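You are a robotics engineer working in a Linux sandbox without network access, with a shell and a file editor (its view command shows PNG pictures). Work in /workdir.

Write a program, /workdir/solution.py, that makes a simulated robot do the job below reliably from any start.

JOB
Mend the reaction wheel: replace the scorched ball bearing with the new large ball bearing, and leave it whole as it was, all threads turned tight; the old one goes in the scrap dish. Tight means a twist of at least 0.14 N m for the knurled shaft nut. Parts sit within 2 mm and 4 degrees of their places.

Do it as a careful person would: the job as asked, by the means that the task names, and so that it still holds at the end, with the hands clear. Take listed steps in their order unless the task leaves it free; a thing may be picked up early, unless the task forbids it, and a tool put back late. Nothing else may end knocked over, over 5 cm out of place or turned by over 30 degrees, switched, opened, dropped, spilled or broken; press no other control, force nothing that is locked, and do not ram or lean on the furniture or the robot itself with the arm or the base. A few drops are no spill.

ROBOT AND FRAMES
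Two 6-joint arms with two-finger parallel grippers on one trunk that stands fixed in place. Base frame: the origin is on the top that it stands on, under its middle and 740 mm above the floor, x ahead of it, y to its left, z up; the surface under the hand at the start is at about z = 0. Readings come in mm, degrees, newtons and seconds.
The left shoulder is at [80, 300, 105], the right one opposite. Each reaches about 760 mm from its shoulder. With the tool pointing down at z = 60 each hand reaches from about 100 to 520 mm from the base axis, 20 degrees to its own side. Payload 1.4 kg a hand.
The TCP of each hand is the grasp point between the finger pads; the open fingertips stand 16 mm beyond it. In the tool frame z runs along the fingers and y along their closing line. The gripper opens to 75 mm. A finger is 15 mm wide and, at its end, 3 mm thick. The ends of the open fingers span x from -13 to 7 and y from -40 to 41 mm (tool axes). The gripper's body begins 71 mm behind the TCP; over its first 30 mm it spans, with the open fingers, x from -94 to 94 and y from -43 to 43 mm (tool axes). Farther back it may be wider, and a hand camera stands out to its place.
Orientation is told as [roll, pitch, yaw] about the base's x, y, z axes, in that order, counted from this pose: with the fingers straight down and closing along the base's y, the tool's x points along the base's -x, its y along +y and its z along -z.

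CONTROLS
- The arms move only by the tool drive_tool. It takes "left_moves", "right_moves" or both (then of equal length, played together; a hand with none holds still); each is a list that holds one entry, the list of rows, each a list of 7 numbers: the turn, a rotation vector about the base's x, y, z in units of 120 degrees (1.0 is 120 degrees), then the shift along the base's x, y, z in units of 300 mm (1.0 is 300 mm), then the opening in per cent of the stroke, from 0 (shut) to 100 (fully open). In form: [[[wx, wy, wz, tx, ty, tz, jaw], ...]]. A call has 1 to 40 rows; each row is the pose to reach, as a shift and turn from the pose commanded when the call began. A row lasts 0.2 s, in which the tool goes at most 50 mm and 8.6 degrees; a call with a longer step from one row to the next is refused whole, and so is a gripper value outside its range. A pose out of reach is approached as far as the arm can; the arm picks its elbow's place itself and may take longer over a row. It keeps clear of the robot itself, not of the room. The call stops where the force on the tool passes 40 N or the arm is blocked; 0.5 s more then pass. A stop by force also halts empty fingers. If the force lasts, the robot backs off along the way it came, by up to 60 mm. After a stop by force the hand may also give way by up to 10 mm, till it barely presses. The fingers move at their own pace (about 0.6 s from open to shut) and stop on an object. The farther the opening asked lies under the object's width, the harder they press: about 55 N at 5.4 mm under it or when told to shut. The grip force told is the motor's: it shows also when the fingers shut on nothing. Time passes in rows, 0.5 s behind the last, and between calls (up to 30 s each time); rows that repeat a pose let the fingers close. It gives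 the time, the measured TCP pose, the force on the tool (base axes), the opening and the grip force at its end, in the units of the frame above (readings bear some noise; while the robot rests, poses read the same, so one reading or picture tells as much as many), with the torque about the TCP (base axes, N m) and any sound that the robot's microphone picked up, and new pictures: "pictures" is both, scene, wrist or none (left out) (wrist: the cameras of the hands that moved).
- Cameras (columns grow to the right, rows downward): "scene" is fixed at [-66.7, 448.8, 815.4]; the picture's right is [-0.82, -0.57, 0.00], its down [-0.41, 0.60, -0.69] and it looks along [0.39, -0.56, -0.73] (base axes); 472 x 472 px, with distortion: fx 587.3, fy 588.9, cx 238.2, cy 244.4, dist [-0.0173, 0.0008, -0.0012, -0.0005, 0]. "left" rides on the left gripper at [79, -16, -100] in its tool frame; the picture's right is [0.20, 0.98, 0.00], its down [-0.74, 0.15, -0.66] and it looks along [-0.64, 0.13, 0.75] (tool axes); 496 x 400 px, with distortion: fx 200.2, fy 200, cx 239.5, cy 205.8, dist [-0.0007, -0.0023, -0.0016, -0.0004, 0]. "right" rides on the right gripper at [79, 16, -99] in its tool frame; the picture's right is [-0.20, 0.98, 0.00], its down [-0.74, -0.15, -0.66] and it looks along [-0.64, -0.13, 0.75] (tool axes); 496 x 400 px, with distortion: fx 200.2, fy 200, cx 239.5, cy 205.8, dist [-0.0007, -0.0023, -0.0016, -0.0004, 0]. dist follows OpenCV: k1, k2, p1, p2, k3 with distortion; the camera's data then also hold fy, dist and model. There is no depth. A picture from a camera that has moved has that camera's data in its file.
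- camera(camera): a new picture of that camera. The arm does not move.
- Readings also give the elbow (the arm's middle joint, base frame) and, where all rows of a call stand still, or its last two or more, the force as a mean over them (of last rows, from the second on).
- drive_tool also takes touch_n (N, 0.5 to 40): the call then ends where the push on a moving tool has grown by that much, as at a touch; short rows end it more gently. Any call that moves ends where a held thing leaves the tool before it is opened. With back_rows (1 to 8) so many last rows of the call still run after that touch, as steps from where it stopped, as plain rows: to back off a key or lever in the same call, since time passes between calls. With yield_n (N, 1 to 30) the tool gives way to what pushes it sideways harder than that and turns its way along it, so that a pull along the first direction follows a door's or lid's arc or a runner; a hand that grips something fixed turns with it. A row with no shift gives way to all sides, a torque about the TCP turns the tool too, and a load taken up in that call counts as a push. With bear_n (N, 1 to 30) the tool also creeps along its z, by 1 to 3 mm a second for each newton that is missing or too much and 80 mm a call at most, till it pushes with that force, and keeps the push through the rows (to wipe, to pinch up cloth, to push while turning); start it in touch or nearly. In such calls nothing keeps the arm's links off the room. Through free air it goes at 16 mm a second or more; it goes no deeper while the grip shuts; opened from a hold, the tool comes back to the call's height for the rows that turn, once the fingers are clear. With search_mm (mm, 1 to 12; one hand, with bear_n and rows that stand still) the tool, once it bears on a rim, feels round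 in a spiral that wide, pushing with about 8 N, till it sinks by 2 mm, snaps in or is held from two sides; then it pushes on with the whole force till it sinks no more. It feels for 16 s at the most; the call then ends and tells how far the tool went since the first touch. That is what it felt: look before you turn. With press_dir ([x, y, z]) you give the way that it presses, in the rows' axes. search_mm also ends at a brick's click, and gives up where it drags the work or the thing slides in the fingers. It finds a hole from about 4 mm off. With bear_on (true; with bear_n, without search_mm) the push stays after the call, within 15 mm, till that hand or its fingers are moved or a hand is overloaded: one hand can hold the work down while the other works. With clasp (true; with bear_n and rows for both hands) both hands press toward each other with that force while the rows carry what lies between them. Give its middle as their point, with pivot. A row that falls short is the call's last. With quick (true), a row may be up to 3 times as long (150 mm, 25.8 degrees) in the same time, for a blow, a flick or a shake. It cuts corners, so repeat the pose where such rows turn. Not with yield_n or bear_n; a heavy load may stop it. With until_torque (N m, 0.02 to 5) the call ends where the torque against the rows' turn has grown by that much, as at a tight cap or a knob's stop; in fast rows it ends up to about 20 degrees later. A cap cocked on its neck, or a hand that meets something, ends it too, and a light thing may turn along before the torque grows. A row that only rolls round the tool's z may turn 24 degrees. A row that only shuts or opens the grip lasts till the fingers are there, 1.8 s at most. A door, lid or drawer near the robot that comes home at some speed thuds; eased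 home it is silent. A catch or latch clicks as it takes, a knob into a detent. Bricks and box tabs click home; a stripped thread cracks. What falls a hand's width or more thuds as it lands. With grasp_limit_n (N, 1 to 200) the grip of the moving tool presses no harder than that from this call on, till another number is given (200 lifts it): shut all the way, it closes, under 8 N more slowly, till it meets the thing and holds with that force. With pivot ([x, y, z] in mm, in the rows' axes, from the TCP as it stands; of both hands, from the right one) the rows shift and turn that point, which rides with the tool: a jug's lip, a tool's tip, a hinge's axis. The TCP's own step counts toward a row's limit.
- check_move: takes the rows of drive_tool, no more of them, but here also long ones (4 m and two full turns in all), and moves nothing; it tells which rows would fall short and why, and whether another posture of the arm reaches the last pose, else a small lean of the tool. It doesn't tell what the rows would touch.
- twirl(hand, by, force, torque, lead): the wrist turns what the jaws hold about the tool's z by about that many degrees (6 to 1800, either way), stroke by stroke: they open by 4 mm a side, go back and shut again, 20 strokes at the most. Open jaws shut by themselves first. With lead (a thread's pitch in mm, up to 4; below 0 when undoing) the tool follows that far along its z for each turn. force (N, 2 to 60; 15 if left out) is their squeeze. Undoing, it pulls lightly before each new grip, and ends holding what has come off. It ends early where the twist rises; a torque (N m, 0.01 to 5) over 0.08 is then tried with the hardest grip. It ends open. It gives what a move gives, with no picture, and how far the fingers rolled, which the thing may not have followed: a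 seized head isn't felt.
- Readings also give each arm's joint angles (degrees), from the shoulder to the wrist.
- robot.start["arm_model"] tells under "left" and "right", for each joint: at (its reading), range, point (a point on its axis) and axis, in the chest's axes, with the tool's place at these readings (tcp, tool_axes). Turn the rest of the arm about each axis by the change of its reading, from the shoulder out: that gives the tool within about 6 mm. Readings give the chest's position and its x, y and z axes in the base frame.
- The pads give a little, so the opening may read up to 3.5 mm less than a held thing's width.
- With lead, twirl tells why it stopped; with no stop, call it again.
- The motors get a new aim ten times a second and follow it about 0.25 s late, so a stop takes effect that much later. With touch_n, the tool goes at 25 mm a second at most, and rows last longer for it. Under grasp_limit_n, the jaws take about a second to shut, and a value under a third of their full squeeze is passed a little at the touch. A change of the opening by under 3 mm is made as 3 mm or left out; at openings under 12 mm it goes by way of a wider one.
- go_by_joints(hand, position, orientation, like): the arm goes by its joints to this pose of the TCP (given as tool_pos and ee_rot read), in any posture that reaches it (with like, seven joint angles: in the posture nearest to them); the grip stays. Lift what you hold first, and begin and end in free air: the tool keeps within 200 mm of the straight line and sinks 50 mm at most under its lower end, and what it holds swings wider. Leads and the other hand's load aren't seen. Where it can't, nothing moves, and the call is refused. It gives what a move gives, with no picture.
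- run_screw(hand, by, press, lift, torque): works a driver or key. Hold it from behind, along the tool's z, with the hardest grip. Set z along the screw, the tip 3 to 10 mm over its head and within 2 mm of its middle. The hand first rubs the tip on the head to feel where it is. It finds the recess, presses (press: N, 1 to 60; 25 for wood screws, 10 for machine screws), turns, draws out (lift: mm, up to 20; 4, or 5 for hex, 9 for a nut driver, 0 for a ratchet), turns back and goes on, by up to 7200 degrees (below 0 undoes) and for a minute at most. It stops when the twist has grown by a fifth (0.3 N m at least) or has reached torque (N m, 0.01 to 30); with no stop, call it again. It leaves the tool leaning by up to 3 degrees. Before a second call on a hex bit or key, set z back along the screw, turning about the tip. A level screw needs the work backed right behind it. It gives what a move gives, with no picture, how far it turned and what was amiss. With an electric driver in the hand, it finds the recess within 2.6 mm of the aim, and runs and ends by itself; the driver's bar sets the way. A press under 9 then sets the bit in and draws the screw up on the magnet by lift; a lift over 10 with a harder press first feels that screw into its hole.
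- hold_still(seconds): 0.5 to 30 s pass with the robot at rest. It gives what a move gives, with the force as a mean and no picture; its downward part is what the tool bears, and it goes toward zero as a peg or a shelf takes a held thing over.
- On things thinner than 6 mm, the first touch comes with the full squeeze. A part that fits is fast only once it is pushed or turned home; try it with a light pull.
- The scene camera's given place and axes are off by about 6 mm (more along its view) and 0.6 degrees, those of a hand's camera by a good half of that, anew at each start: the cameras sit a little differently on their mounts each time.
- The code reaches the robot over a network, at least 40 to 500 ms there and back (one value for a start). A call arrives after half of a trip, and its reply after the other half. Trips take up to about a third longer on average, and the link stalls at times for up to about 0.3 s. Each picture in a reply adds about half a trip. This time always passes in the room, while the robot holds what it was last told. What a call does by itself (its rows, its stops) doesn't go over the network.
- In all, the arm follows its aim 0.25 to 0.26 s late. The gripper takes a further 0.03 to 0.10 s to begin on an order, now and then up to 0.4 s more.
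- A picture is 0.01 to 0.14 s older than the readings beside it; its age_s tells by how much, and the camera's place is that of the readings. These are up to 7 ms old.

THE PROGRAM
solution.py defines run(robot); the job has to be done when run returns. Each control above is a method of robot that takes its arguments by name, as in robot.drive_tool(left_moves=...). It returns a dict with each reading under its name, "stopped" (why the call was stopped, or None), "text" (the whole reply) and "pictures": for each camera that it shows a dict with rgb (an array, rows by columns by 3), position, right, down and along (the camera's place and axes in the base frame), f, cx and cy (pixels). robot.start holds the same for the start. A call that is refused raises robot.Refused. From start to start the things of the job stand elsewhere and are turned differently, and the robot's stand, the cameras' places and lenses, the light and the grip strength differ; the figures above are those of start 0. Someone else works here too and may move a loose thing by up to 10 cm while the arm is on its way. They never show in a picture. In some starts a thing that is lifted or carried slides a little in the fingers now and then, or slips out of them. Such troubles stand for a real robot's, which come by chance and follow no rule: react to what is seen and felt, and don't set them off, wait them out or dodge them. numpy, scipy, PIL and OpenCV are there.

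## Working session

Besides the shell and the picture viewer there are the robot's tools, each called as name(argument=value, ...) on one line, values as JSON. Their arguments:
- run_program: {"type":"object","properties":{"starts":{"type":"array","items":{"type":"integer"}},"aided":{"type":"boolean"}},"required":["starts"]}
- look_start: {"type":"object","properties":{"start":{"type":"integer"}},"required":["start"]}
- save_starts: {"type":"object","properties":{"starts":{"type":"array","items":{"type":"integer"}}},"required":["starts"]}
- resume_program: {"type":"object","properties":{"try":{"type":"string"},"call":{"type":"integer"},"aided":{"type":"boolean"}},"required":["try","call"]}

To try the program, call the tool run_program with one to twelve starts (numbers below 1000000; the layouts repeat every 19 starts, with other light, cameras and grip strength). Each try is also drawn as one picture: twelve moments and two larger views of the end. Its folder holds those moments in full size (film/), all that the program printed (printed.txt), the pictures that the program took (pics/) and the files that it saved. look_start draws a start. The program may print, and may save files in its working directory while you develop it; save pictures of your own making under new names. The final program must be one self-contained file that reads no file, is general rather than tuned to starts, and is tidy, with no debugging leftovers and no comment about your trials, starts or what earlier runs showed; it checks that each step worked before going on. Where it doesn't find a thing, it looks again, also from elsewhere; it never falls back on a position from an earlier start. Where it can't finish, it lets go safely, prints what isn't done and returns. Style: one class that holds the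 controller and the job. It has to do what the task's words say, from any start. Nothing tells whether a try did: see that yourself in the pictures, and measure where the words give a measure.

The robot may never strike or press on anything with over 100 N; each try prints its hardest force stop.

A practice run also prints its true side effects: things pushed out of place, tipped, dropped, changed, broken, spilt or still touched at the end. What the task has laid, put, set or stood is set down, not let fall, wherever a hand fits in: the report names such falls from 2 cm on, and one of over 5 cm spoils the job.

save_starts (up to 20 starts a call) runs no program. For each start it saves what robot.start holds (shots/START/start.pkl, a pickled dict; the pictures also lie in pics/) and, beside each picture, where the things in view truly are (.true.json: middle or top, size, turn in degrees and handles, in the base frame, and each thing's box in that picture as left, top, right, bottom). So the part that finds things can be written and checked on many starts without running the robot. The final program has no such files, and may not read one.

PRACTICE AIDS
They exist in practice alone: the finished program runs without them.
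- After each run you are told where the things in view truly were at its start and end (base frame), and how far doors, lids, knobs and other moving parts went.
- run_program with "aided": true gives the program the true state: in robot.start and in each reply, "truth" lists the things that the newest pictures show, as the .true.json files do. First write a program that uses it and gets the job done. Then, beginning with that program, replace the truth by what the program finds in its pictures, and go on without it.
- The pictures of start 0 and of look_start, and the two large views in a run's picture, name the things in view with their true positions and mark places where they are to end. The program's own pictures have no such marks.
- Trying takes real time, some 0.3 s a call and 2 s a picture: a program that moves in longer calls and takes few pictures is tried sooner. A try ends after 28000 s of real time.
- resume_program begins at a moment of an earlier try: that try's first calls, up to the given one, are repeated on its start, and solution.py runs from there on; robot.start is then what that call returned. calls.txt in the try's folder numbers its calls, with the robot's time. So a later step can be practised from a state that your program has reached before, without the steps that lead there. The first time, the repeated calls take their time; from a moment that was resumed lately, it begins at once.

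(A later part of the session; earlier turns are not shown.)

```bash
cd /workdir; grep -v "reg True" runs/016_start0/printed.txt | cut -c1-260 | head -150
```

```text
== find: checkpoint 0 t=0 bias [0.00 0.00 0.00 0.00 0.00 0.00] lag [0.45 0.70 0.60 0.30 0.50 0.65] err [0.0 0.0 0.0 0.0 0.0 0.0] jig [0.0 0.0 0.0] {}
   TRUTH large bal [-88 -120] z0 tilt0 | wheel cov [0 0] z18 tilt0 | scrap dis [50 -290] z0 tilt0
 2 t6 go [264.9 300.0 200.0] miss [0.1 -0.4 0.6 -0.2 -0.3 -0.0] F [1.6 -0.3 1.1] Tz 0.00 w 75.1 {'jaw': 75}
 3 t8 go [240.9 396.2 200.0] miss [1.3 0.2 -0.8 -0.2 0.2 0.7] F [0.7 0.4 1.1] Tz -0.03 w 75.1 {'jaw': 75}
 4 t12 go [237.4 197.5 200.0] miss [-1.6 1.8 1.7 -0.0 -0.2 -0.5] F [0.2 0.9 -0.8] Tz -0.03 w 75.1 {'jaw': 75}
 5 t15 go [177.5 132.1 200.0] miss [-1.2 1.4 -3.3 0.8 0.5 -0.2] F [1.0 -1.0 0.5] Tz 0.02 w 75.1 {'jaw': 75}
 6 t17 go [95.5 98.1 200.0] miss [-0.5 -0.2 1.0 -0.3 -0.2 -0.1] F [1.3 -0.4 1.7] Tz 0.01 w 75.1 {'jaw': 75}
     reg False 
     reg False 
     dish None
     dish None
     dish None
     dish (100, np.float64(0.91), '[49.0 -291.4 -9.3]', 91)
     dish (50, np.float64(0.98), '[49.2 -287.5 -1.1]', 91)
     dish (84, np.float64(0.99), '[49.8 -292.0 -0.3]', 91)
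     fit new bearing 7 0.12 at [292.35 7.28 -0.04] tilt [-0.0 0.0] moved [8.3 8.8 -0.0 -0.0 -0.0] sd [2.11 1.71 1.85 0.30 0.30]
     fit new bearing 60 1.00 at [-88.34 -118.03 -5.44] tilt [-0.0 -0.2] moved [0.7 -5.2 -5.4 0.2 -0.0] sd [0.16 1.12 1.15 0.28 0.28]
     fit new bearing 54 0.90 at [-86.80 -117.94 -1.23] tilt [0.0 0.0] moved [0.1 -0.6 -1.2 -0.0 0.0] sd [0.43 1.34 1.55 0.29 0.29]
     fit new bearing 28 0.47 at [-88.67 -119.41 1.10] tilt [-0.0 0.1] moved [-0.9 1.5 1.1 -0.1 -0.0] sd [0.76 1.45 1.72 0.30 0.30]
== take the cover off: checkpoint 6 t=17 bias [0.11 -0.12 -0.11 0.13 -0.04 -0.00] lag [0.50 0.41 0.54 0.21 0.43 0.35] err [-0.0 0.3 -0.2 2.7 1.2 1.2] jig [263.7 83.0 1.2] {'dish': '[49 -291]', 'new bearing': '[-88 -118]'}
   TRUTH large bal [-88 -120] z0 tilt0 | wheel cov [0 0] z18 tilt0 | scrap dis [50 -290] z0 tilt0
 7 t24 go [-1.1 1.3 130.4] miss [1.6 -0.9 -1.5 0.1 0.0 0.0] F [-2.2 1.4 -1.3] Tz 0.05 w 45.9 
 8 t26 go [-1.1 1.3 104.9] miss [0.3 -1.0 -1.4 0.2 0.0 0.4] F [0.7 0.8 1.3] Tz -0.01 w 45.9 
 9 t28 go [-1.1 1.3 104.9] miss [1.0 -0.7 0.6 -0.4 -0.1 0.1] F [-0.5 1.7 0.1] Tz -0.05 w 45.9 
 10 t29 go [-1.1 1.3 104.9] miss [-0.8 1.5 -0.4 0.1 -0.1 -0.0] F [-1.9 1.0 -0.9] Tz 0.01 w 45.9 
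 11 t30 go [-1.1 1.3 104.9] miss [-1.4 0.6 -0.5 0.1 0.2 -0.2] F [1.5 -1.5 1.4] Tz -0.04 w 45.9 
 12 t32 go [-1.1 1.3 104.9] miss [-0.1 -0.6 -0.2 -0.1 -0.1 -0.3] F [2.4 -2.1 0.9] Tz 0.05 w 45.9 
 13 jaw 0 -> 28.9 54.7 moved [-0.5 -0.0 -0.5 0.1 0.1 0.0]
   !! 14 None ['heard: pop']
 14 t35 go [-1.9 1.8 118.5] miss [-0.8 2.5 0.8 0.4 0.4 -0.0] F [1.0 -1.8 -1.5] Tz 0.05 w 28.9 {'push': 0.0}
 15 t38 go [-1.9 1.8 173.5] miss [0.6 0.1 -0.2 0.5 0.3 0.1] F [-2.3 1.5 -2.0] Tz 0.04 w 28.9 
   !! 16 stopped in row 13 (left hand): the held thing left the tool; the commanded pose is now the measured one ['stopped in row 13 (left hand): the held thing left the tool; the commanded pose is now the measured one']
Trying again, as the cover slipped out of the fingers.
== recover: checkpoint 17 t=43 bias [0.13 -0.02 0.13 -0.17 -0.06 0.02] lag [0.51 0.53 0.50 0.15 0.38 0.46] err [-0.0 0.2 -0.1 2.5 0.7 0.5] jig [261.7 80.3 0.3] {'dish': '[55 -288]', 'new bearing': '[-85 -117]'}
   TRUTH large bal [-88 -120] z0 tilt0 | wheel cov [35 142] z0 tilt0 | scrap dis [50 -290] z0 tilt0 | flywheel [0 0] z27 tilt0 | small bal [0 0] z54 tilt0 | knurled s [0 0] z65 tilt0
 18 jaw 44 -> 44.6 0.0 moved [0.0 -0.0 0.0 0.0 0.0 0.0]
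 19 t46 go [10.5 171.7 130.9] miss [-0.6 -0.2 2.1 -0.1 0.2 0.0] F [-1.1 -0.3 -2.1] Tz -0.03 w 44.6 
 20 t49 go [-1.4 1.5 130.6] miss [1.6 1.4 1.4 0.3 -0.0 0.2] F [-1.1 2.1 -1.1] Tz 0.01 w 44.6 
     fit cover 8 0.10 at [-0.20 -0.11 35.96] tilt [1.2 1.4] moved [-0.2 -0.1 -2.4 -1.4 1.2] sd [0.22 0.20 0.36 0.23 0.25]
     shaft height cover None
== recovered: checkpoint 20 t=49 bias [-0.00 0.06 -0.10 0.06 0.02 -0.03] lag [0.44 0.58 0.63 0.28 0.34 0.48] err [-0.0 0.2 -0.1 2.5 0.8 0.6] jig [262.0 80.4 0.4] {'dish': '[55 -288]', 'new bearing': '[-85 -117]'}
   TRUTH large bal [-88 -120] z0 tilt0 | wheel cov [35 142] z0 tilt0 | scrap dis [50 -290] z0 tilt0 | flywheel [0 0] z27 tilt0 | small bal [0 0] z54 tilt0 | knurled s [0 0] z65 tilt0
== take the nut off: checkpoint 20 t=49 bias [-0.00 0.06 -0.10 0.06 0.02 -0.03] lag [0.44 0.58 0.63 0.28 0.34 0.48] err [-0.0 0.2 -0.1 2.5 0.8 0.6] jig [262.0 80.4 0.4] {'dish': '[55 -288]', 'new bearing': '[-85 -117]'}
   TRUTH large bal [-88 -120] z0 tilt0 | wheel cov [35 142] z0 tilt0 | scrap dis [50 -290] z0 tilt0 | flywheel [0 0] z27 tilt0 | small bal [0 0] z54 tilt0 | knurled s [0 0] z65 tilt0
 21 t51 go [-0.7 0.7 105.0] miss [0.7 1.3 -0.9 0.2 0.0 0.1] F [-2.2 3.1 -1.9] Tz 0.01 w 44.6 
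 22 t54 go [0.9 0.4 84.0] miss [-1.3 -1.8 0.9 -0.3 -0.2 -0.4] F [1.5 -2.7 0.6] Tz 0.00 w 44.6 {'jaw': 44}
     nut height -0.35 guess 0.00
 23 t55 go [0.9 0.4 83.7] miss [1.3 -0.1 0.6 -0.2 -0.1 0.4] F [0.6 -1.0 -0.7] Tz 0.01 w 44.6 
     nut height 0.07 guess -0.35
 24 jaw 0 -> 26.7 55.7 moved [0.2 -0.4 -0.0 -0.1 -0.1 -0.2]
 25 t61 go [0.1 -1.2 83.9] miss [0.3 0.3 0.6 0.1 -0.1 0.1] F [4.0 -0.9 0.7] Tz -0.07 w 26.5 
 26 t65 go [0.9 0.4 84.8] miss [-0.6 0.5 -0.1 0.0 0.2 -0.1] F [0.8 -1.1 0.1] Tz 0.06 w 44.6 {'jaw': 44}
     nut height 0.68 guess 0.83
 27 t66 go [0.9 0.4 84.7] miss [-0.2 -0.4 -0.1 0.1 0.1 0.1] F [-0.1 -2.2 0.7] Tz 0.03 w 44.6 
     nut height 0.78 guess 0.68
 28 jaw 0 -> 26.5 55.4 moved [-0.0 0.1 -0.1 0.0 0.0 0.0]
 29 t73 go [-0.6 -2.2 85.5] miss [0.3 0.7 0.5 0.1 -0.2 0.3] F [2.8 -0.8 1.1] Tz -0.05 w 26.5 
 30 t77 go [0.9 0.4 85.5] miss [0.1 0.4 0.2 0.0 0.1 0.0] F [-1.1 0.1 -0.2] Tz 0.01 w 44.3 {'jaw': 44}
     nut height 1.49 guess 1.54
 31 jaw 0 -> 26.7 55.3 moved [0.0 0.7 -0.0 0.1 0.1 0.1]
 32 t83 go [-0.3 -1.3 86.0] miss [0.0 0.8 0.6 -0.1 -0.1 0.5] F [3.3 -1.3 0.7] Tz -0.08 w 26.7 
 33 t87 go [0.9 0.4 86.3] miss [-0.0 0.3 0.4 0.1 -0.2 0.1] F [0.1 -0.2 0.7] Tz 0.04 w 43.7 {'jaw': 44}
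     nut height 2.18 guess 2.25
 34 jaw 0 -> 26.7 55.3 moved [-0.4 0.7 -0.2 0.1 0.1 0.0]
 35 t93 go [0.3 -0.5 86.3] miss [0.6 0.7 0.7 -0.1 -0.3 0.6] F [2.5 -0.2 0.9] Tz -0.03 w 26.7 
 36 t97 go [0.9 0.4 86.9] miss [0.3 0.2 -0.1 -0.1 0.0 -0.1] F [-0.8 -1.4 0.0] Tz 0.04 w 43.5 {'jaw': 44}
     nut height 2.97 guess 2.95
 37 jaw 0 -> 26.2 54.9 moved [-0.4 0.5 0.0 0.1 0.1 -0.2]
 38 t103 go [0.3 -0.7 88.0] miss [0.9 0.5 0.8 -0.1 -0.5 0.6] F [1.1 -0.6 0.7] Tz -0.07 w 26.2 
 39 t108 go [0.9 0.4 87.7] miss [0.3 -0.2 0.5 0.0 0.0 -0.1] F [1.0 -2.9 0.2] Tz 0.02 w 44.3 {'jaw': 44}
     nut height 3.6 guess 3.73
 40 jaw 0 -> 26.7 55.6 moved [-0.1 0.1 0.3 -0.0 -0.0 -0.2]
 41 t114 go [-0.1 -1.4 88.4] miss [0.1 0.1 0.8 0.0 -0.4 0.4] F [1.6 2.1 0.6] Tz -0.07 w 26.7 
 42 t118 go [0.9 0.4 88.4] miss [-1.0 1.0 0.0 -0.1 -0.0 0.0] F [1.7 -2.1 0.1] Tz 0.01 w 43.7 {'jaw': 44}
     nut height 4.38 guess 4.36
 43 jaw 0 -> 26.7 54.7 moved [-0.5 1.7 -0.1 0.3 0.2 -0.1]
 44 t124 go [-0.3 -1.8 89.2] miss [0.5 0.3 0.5 0.0 -0.0 0.0] F [3.1 -1.2 0.2] Tz -0.13 w 26.7 
 45 t129 go [0.9 0.4 89.1] miss [1.4 -0.8 -0.4 0.1 -0.0 -0.2] F [1.3 -1.9 1.3] Tz 0.02 w 43.5 {'jaw': 44}
     nut height 5.22 guess 5.14
 46 t130 go [0.9 0.4 89.2] miss [1.3 0.5 1.1 -0.3 -0.4 0.4] F [-0.9 1.1 -0.7] Tz 0.00 w 43.5 
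     nut height 5.23 guess 5.22
 47 jaw 0 -> 26.5 54.3 moved [0.2 0.4 0.2 0.1 -0.1 -0.0]
 48 t136 go [-0.2 -0.7 89.7] miss [-0.2 0.6 0.4 0.1 -0.2 0.7] F [1.3 0.8 -0.6] Tz -0.06 w 26.2 
 49 t141 go [0.9 0.4 90.0] miss [-0.1 0.2 -0.9 0.1 0.0 -0.2] F [1.7 -3.1 1.3] Tz 0.05 w 44.3 {'jaw': 44}
     nut height 6.05 guess 5.99
 50 jaw 0 -> 26.7 55.5 moved [-0.3 0.5 -0.2 -0.0 0.0 -0.1]
 51 t147 go [0.1 -0.8 91.1] miss [0.1 0.0 0.7 0.2 -0.0 0.4] F [2.3 -0.8 0.5] Tz -0.05 w 26.7 
 52 t148 go [0.1 -0.8 93.1] miss [0.2 0.5 1.8 0.3 -0.2 0.2] F [-0.8 0.4 -11.5] Tz -0.07 w 26.7 {'push': 4}
 53 t150 go [0.1 -0.8 91.1] miss [0.4 0.6 0.7 0.3 -0.2 0.2] F [0.8 0.4 -2.5] Tz 0.00 w 26.7 
 54 t154 go [0.9 0.4 90.8] miss [-0.3 -0.4 0.6 -0.3 -0.0 0.0] F [-1.0 0.3 -0.2] Tz 0.06 w 43.7 {'jaw': 44}
     nut height 6.62 guess 6.81
 55 jaw 0 -> 26.7 54.7 moved [0.1 0.2 0.1 0.0 0.0 -0.1]
 56 t160 go [-0.2 -1.7 91.1] miss [0.7 0.6 0.1 0.1 -0.0 0.3] F [3.0 -1.4 1.1] Tz -0.04 w 26.7 
 57 t161 go [-0.2 -1.7 93.1] miss [-4.1 4.0 -7.5 1.4 1.3 -0.2] F [-0.6 0.2 0.2] Tz 0.00 w 26.7 {'push': 4}
 58 t163 go [-0.2 -1.7 105.7] miss [-1.3 1.6 -1.3 0.6 0.4 0.2] F [-0.7 -0.1 0.2] Tz 0.05 w 26.5 
 59 t165 go [-1.6 0.7 105.7] miss [-1.5 0.3 -0.8 0.4 0.4 0.1] F [0.1 0.9 -0.5] Tz 0.05 w 26.5 
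   !! 60 stopped in row 9 (left hand): the force on the tool passed its limit at 40 N (the readings are from after the stop); the commanded pose is now the measured one ['stops so far: 1, the hardest at 40 N', 'stopped in row 9 (left hand): the force on the to
   !! 61 None ['stops so far: 1, the hardest at 40 N']
Trying again, as a move was cut short: stopped in row 9 (left hand): the force on the tool passed its limit at 40 N (the readings are from after the stop); the commanded pose is now the measured one.
== recover: checkpoint 61 t=170 bias [-0.06 -0.21 0.02 -0.12 0.09 -0.21] lag [0.47 0.62 0.58 0.30 0.25 0.58] err [0.0 0.2 -0.0 2.4 1.0 0.7] jig [262.3 80.4 0.4] {'dish': '[54 -288]', 'new bearing': '[-85 -117]'}
   TRUTH large bal [-88 -120] z0 tilt0 | wheel cov [35 142] z0 tilt0 | scrap dis [50 -290] z0 tilt0 | flywheel [0 0] z27 tilt0 | small bal [0 0] z54 tilt0 | knurled s [0 125] z61 tilt15
   !! 62 None ['stops so far: 1, the hardest at 40 N']
 62 t171 go [-1.6 127.8 103.3] miss [-4.7 1.2 5.4 0.2 0.8 0.2] F [-1.8 1.1 -1.1] Tz -0.01 w 26.5 
== recovered: checkpoint 62 t=171 bias [-0.06 -0.21 0.02 -0.12 0.09 -0.21] lag [0.47 0.62 0.58 0.30 0.25 0.58] err [0.0 0.2 -0.0 2.4 1.0 0.7] jig [262.3 80.4 0.4] {'dish': '[54 -288]', 'new bearing': '[-85 -117]'}
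   TRUTH large bal [-88 -120] z0 tilt0 | wheel cov [35 143] z0 tilt0 | scrap dis [50 -290] z0 tilt0 | flywheel [0 0] z27 tilt0 | small bal [0 0] z54 tilt0 | knurled s [6 125] z71 tilt14
   !! 63 stopped in row 3 (left hand): the force on the tool passed its limit at 46 N (the readings are from after the stop); the commanded pose is now the measured one ['stops so far: 2, the hardest at 46 N', 'stopped in row 3 (left hand): the force on the to
   !! 64 None ['stops so far: 2, the hardest at 46 N']
Trying again, as a move was cut short: stopped in row 3 (left hand): the force on the tool passed its limit at 46 N (the readings are from after the stop); the commanded pose is now the measured one.
== recover: checkpoint 64 t=175 bias [-0.06 -0.21 0.02 -0.12 0.09 -0.21] lag [0.47 0.62 0.58 0.30 0.25 0.58] err [0.0 0.2 -0.0 2.4 1.0 0.7] jig [262.3 80.4 0.4] {'dish': '[54 -288]', 'new bearing': '[-85 -117]'}
   TRUTH large bal [-88 -120] z0 tilt0 | wheel cov [37 143] z0 tilt0 | scrap dis [50 -290] z0 tilt0 | flywheel [0 0] z27 tilt0 | small bal [0 0] z54 tilt0 | knurled s [2 125] z61 tilt16
   !! 65 None ['stops so far: 2, the hardest at 46 N']
 65 t176 go [0.2 126.1 103.1] miss [-7.2 1.7 6.4 0.6 1.0 0.1] F [-0.7 2.1 -1.3] Tz 0.00 w 26.5 
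== recovered: checkpoint 65 t=176 bias [-0.06 -0.21 0.02 -0.12 0.09 -0.21] lag [0.47 0.62 0.58 0.30 0.25 0.58] err [0.0 0.2 -0.0 2.4 1.0 0.7] jig [262.3 80.4 0.4] {'dish': '[54 -288]', 'new bearing': '[-85 -117]'}
   TRUTH large bal [-88 -120] z0 tilt0 | wheel cov [38 143] z0 tilt0 | scrap dis [50 -290] z0 tilt0 | flywheel [0 0] z27 tilt0 | small bal [0 0] z54 tilt0 | knurled s [10 123] z70 tilt14
   !! 66 stopped in row 3 (left hand): the force on the tool passed its limit at 47 N (the readings are from after the stop); the commanded pose is now the measured one ['stops so far: 3, the hardest at 47 N', 'stopped in row 3 (left hand): the force on the to
   !! 67 None ['stops so far: 3, the hardest at 47 N']
Trying again, as a move was cut short: stopped in row 3 (left hand): the force on the tool passed its limit at 47 N (the readings are from after the stop); the commanded pose is now the measured one.
== recover: checkpoint 67 t=180 bias [-0.06 -0.21 0.02 -0.12 0.09 -0.21] lag [0.47 0.62 0.58 0.30 0.25 0.58] err [0.0 0.2 -0.0 2.4 1.0 0.7] jig [262.3 80.4 0.4] {'dish': '[54 -288]', 'new bearing': '[-85 -117]'}
   TRUTH large bal [-88 -120] z0 tilt0 | wheel cov [39 145] z0 tilt0 | scrap dis [50 -290] z0 tilt0 | flywheel [0 0] z27 tilt0 | small bal [0 0] z54 tilt0 | knurled s [6 123] z64 tilt8
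   !! 68 None ['stops so far: 3, the hardest at 47 N']
 68 t182 go [5.3 124.3 103.4] miss [-5.7 1.3 5.6 0.2 1.0 0.1] F [-0.6 1.6 -1.4] Tz -0.04 w 26.5 
== recovered: checkpoint 68 t=182 bias [-0.06 -0.21 0.02 -0.12 0.09 -0.21] lag [0.47 0.62 0.58 0.30 0.25 0.58] err [0.0 0.2 -0.0 2.4 1.0 0.7] jig [262.3 80.4 0.4] {'dish': '[54 -288]', 'new bearing': '[-85 -117]'}
   TRUTH large bal [-88 -120] z0 tilt0 | wheel cov [39 145] z0 tilt0 | scrap dis [50 -290] z0 tilt0 | flywheel [0 0] z27 tilt0 | small bal [0 0] z54 tilt0 | knurled s [13 122] z74 tilt6
   !! 69 stopped in row 3 (left hand): the force on the tool passed its limit at 44 N (the readings are from after the stop); the commanded pose is now the measured one ['stops so far: 4, the hardest at 47 N', 'stopped in row 3 (left hand): the force on the to
   !! 70 None ['stops so far: 4, the hardest at 47 N']
Trying again, as a move was cut short: stopped in row 3 (left hand): the force on the tool passed its limit at 44 N (the readings are from after the stop); the commanded pose is now the measured one.
== recover: checkpoint 70 t=185 bias [-0.06 -0.21 0.02 -0.12 0.09 -0.21] lag [0.47 0.62 0.58 0.30 0.25 0.58] err [0.0 0.2 -0.0 2.4 1.0 0.7] jig [262.3 80.4 0.4] {'dish': '[54 -288]', 'new bearing': '[-85 -117]'}
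   TRUTH large bal [-88 -120] z0 tilt0 | wheel cov [40 146] z0 tilt0 | scrap dis [50 -290] z0 tilt0 | flywheel [0 0] z27 tilt0 | small bal [0 0] z54 tilt0 | knurled s [8 123] z65 tilt3
   !! 71 None ['stops so far: 4, the hardest at 47 N']
 71 t187 go [6.9 123.8 101.6] miss [-6.5 2.3 5.9 0.5 1.2 0.1] F [-0.1 1.4 -1.7] Tz -0.02 w 26.7 
== recovered: checkpoint 71 t=187 bias [-0.06 -0.21 0.02 -0.12 0.09 -0.21] lag [0.47 0.62 0.58 0.30 0.25 0.58] err [0.0 0.2 -0.0 2.4 1.0 0.7] jig [262.3 80.4 0.4] {'dish': '[54 -288]', 'new bearing': '[-85 -117]'}
   TRUTH large bal [-88 -120] z0 tilt0 | wheel cov [41 146] z0 tilt0 | scrap dis [50 -290] z0 tilt0 | flywheel [0 0] z27 tilt0 | small bal [0 0] z54 tilt0 | knurled s [15 121] z73 tilt5
   !! 72 stopped in row 4 (left hand): the force on the tool passed its limit at 44 N (the readings are from after the stop); the commanded pose is now the measured one ['stops so far: 5, the hardest at 47 N', 'stopped in row 4 (left hand): the force on the to
   !! 73 None ['stops so far: 5, the hardest at 47 N']
Trying again, as a move was cut short: stopped in row 4 (left hand): the force on the tool passed its limit at 44 N (the readings are from after the stop); the commanded pose is now the measured one.
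== recover: checkpoint 73 t=190 bias [-0.06 -0.21 0.02 -0.12 0.09 -0.21] lag [0.47 0.62 0.58 0.30 0.25 0.58] err [0.0 0.2 -0.0 2.4 1.0 0.7] jig [262.3 80.4 0.4] {'dish': '[54 -288]', 'new bearing': '[-85 -117]'}
   TRUTH large bal [-88 -120] z0 tilt0 | wheel cov [41 146] z0 tilt0 | scrap dis [50 -290] z0 tilt0 | flywheel [0 0] z27 tilt0 | small bal [0 0] z54 tilt0 | knurled s [11 123] z68 tilt2
   !! 74 None ['stops so far: 5, the hardest at 47 N']
 74 t192 go [10.6 123.1 102.6] miss [-4.7 2.4 6.9 0.3 0.7 0.2] F [-3.3 1.1 -1.3] Tz -0.01 w 26.5 
== recovered: checkpoint 74 t=192 bias [-0.06 -0.21 0.02 -0.12 0.09 -0.21] lag [0.47 0.62 0.58 0.30 0.25 0.58] err [0.0 0.2 -0.0 2.4 1.0 0.7] jig [262.3 80.4 0.4] {'dish': '[54 -288]', 'new bearing': '[-85 -117]'}
   TRUTH large bal [-88 -120] z0 tilt0 | wheel cov [41 146] z0 tilt0 | scrap dis [50 -290] z0 tilt0 | flywheel [0 0] z27 tilt0 | small bal [0 0] z54 tilt0 | knurled s [17 120] z74 tilt6
   !! 75 stopped in row 4 (left hand): the force on the tool passed its limit at 43 N (the readings are from after the stop); the commanded pose is now the measured one ['stops so far: 6, the hardest at 47 N', 'stopped in row 4 (left hand): the force on the to
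   !! 76 None ['stops so far: 6, the hardest at 47 N']
Traceback (most recent call last):
  File "/workdir/dev/dbg.py", line 72, in run
    if extra is None or not getattr(extra,'only',0): m.work(); m.stage=m.last_stage
                                                     ~~~~~~^^
  File "solution.py", line 1273, in work
    step()
    ~~~~^^
```

```bash
cd /workdir; ls runs/016_start0; tail -20 runs/016_start0/printed.txt | cut -c1-300; sed -n 1,25p runs/016_start0/calls.txt | cut -c1-250
```

```text
calls.txt
ck_0.pkl
ck_17.pkl
ck_20.pkl
ck_6.pkl
ck_61.pkl
ck_62.pkl
ck_64.pkl
ck_65.pkl
ck_67.pkl
ck_68.pkl
ck_70.pkl
ck_71.pkl
ck_73.pkl
ck_74.pkl
ck_76.pkl
film
film.png
joints.txt
pics
printed.txt
solution.py
views.pkl
  File "solution.py", line 1252, in persist
    return action(name)
  File "solution.py", line 1110, in park
    self.set_down()
    ~~~~~~~~~~~~~^^
  File "solution.py", line 977, in set_down
    self.travel(spot + UP * 16, self.held.pose)
    ~~~~~~~~~~~^^^^^^^^^^^^^^^^^^^^^^^^^^^^^^^^
  File "solution.py", line 786, in travel
    self.go(*self.route(foot, grip, yaw), pictures='wrist')
    ~~~~~~~^^^^^^^^^^^^^^^^^^^^^^^^^^^^^^^^^^^^^^^^^^^^^^^^
  File "/workdir/dev/dbg.py", line 28, in go
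    r=W.go(s,*goals,**k); o=s.now
  File "solution.py", line 350, in go
    done = self.drive(aims, **options)
  File "solution.py", line 293, in drive
    raise RuntimeError('a move was cut short: %s' % trouble)
RuntimeError: a move was cut short: stopped in row 4 (left hand): the force on the tool passed its limit at 43 N (the readings are from after the stop); the commanded pose is now the measured one
== failed: checkpoint 76 t=196 bias [-0.06 -0.21 0.02 -0.12 0.09 -0.21] lag [0.47 0.62 0.58 0.30 0.25 0.58] err [0.0 0.2 -0.0 2.4 1.0 0.7] jig [262.3 80.4 0.4] {'dish': '[54 -288]', 'new bearing': '[-85 -117]'}
   TRUTH large bal [-88 -120] z0 tilt0 | wheel cov [41 146] z0 tilt0 | scrap dis [50 -290] z0 tilt0 | flywheel [0 0] z27 tilt0 | small bal [0 0] z54 tilt0 | knurled s [13 121] z68 tilt2
1 3.2 s drive_tool
2 5.8 s drive_tool
3 8.3 s drive_tool
4 12.4 s drive_tool
5 14.8 s drive_tool
6 17.2 s drive_tool
7 24.1 s drive_tool
8 26.0 s drive_tool
9 27.6 s drive_tool
10 29.0 s drive_tool
11 30.4 s drive_tool
12 31.9 s drive_tool
13 33.6 s drive_tool
14 35.1 s drive_tool
15 37.5 s drive_tool
16 41.2 s drive_tool
17 42.9 s hold_still
18 44.5 s drive_tool
19 46.1 s drive_tool
20 49.0 s drive_tool
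21 50.7 s drive_tool
22 53.6 s drive_tool
23 55.0 s drive_tool
24 56.6 s drive_tool
25 60.6 s drive_tool
```

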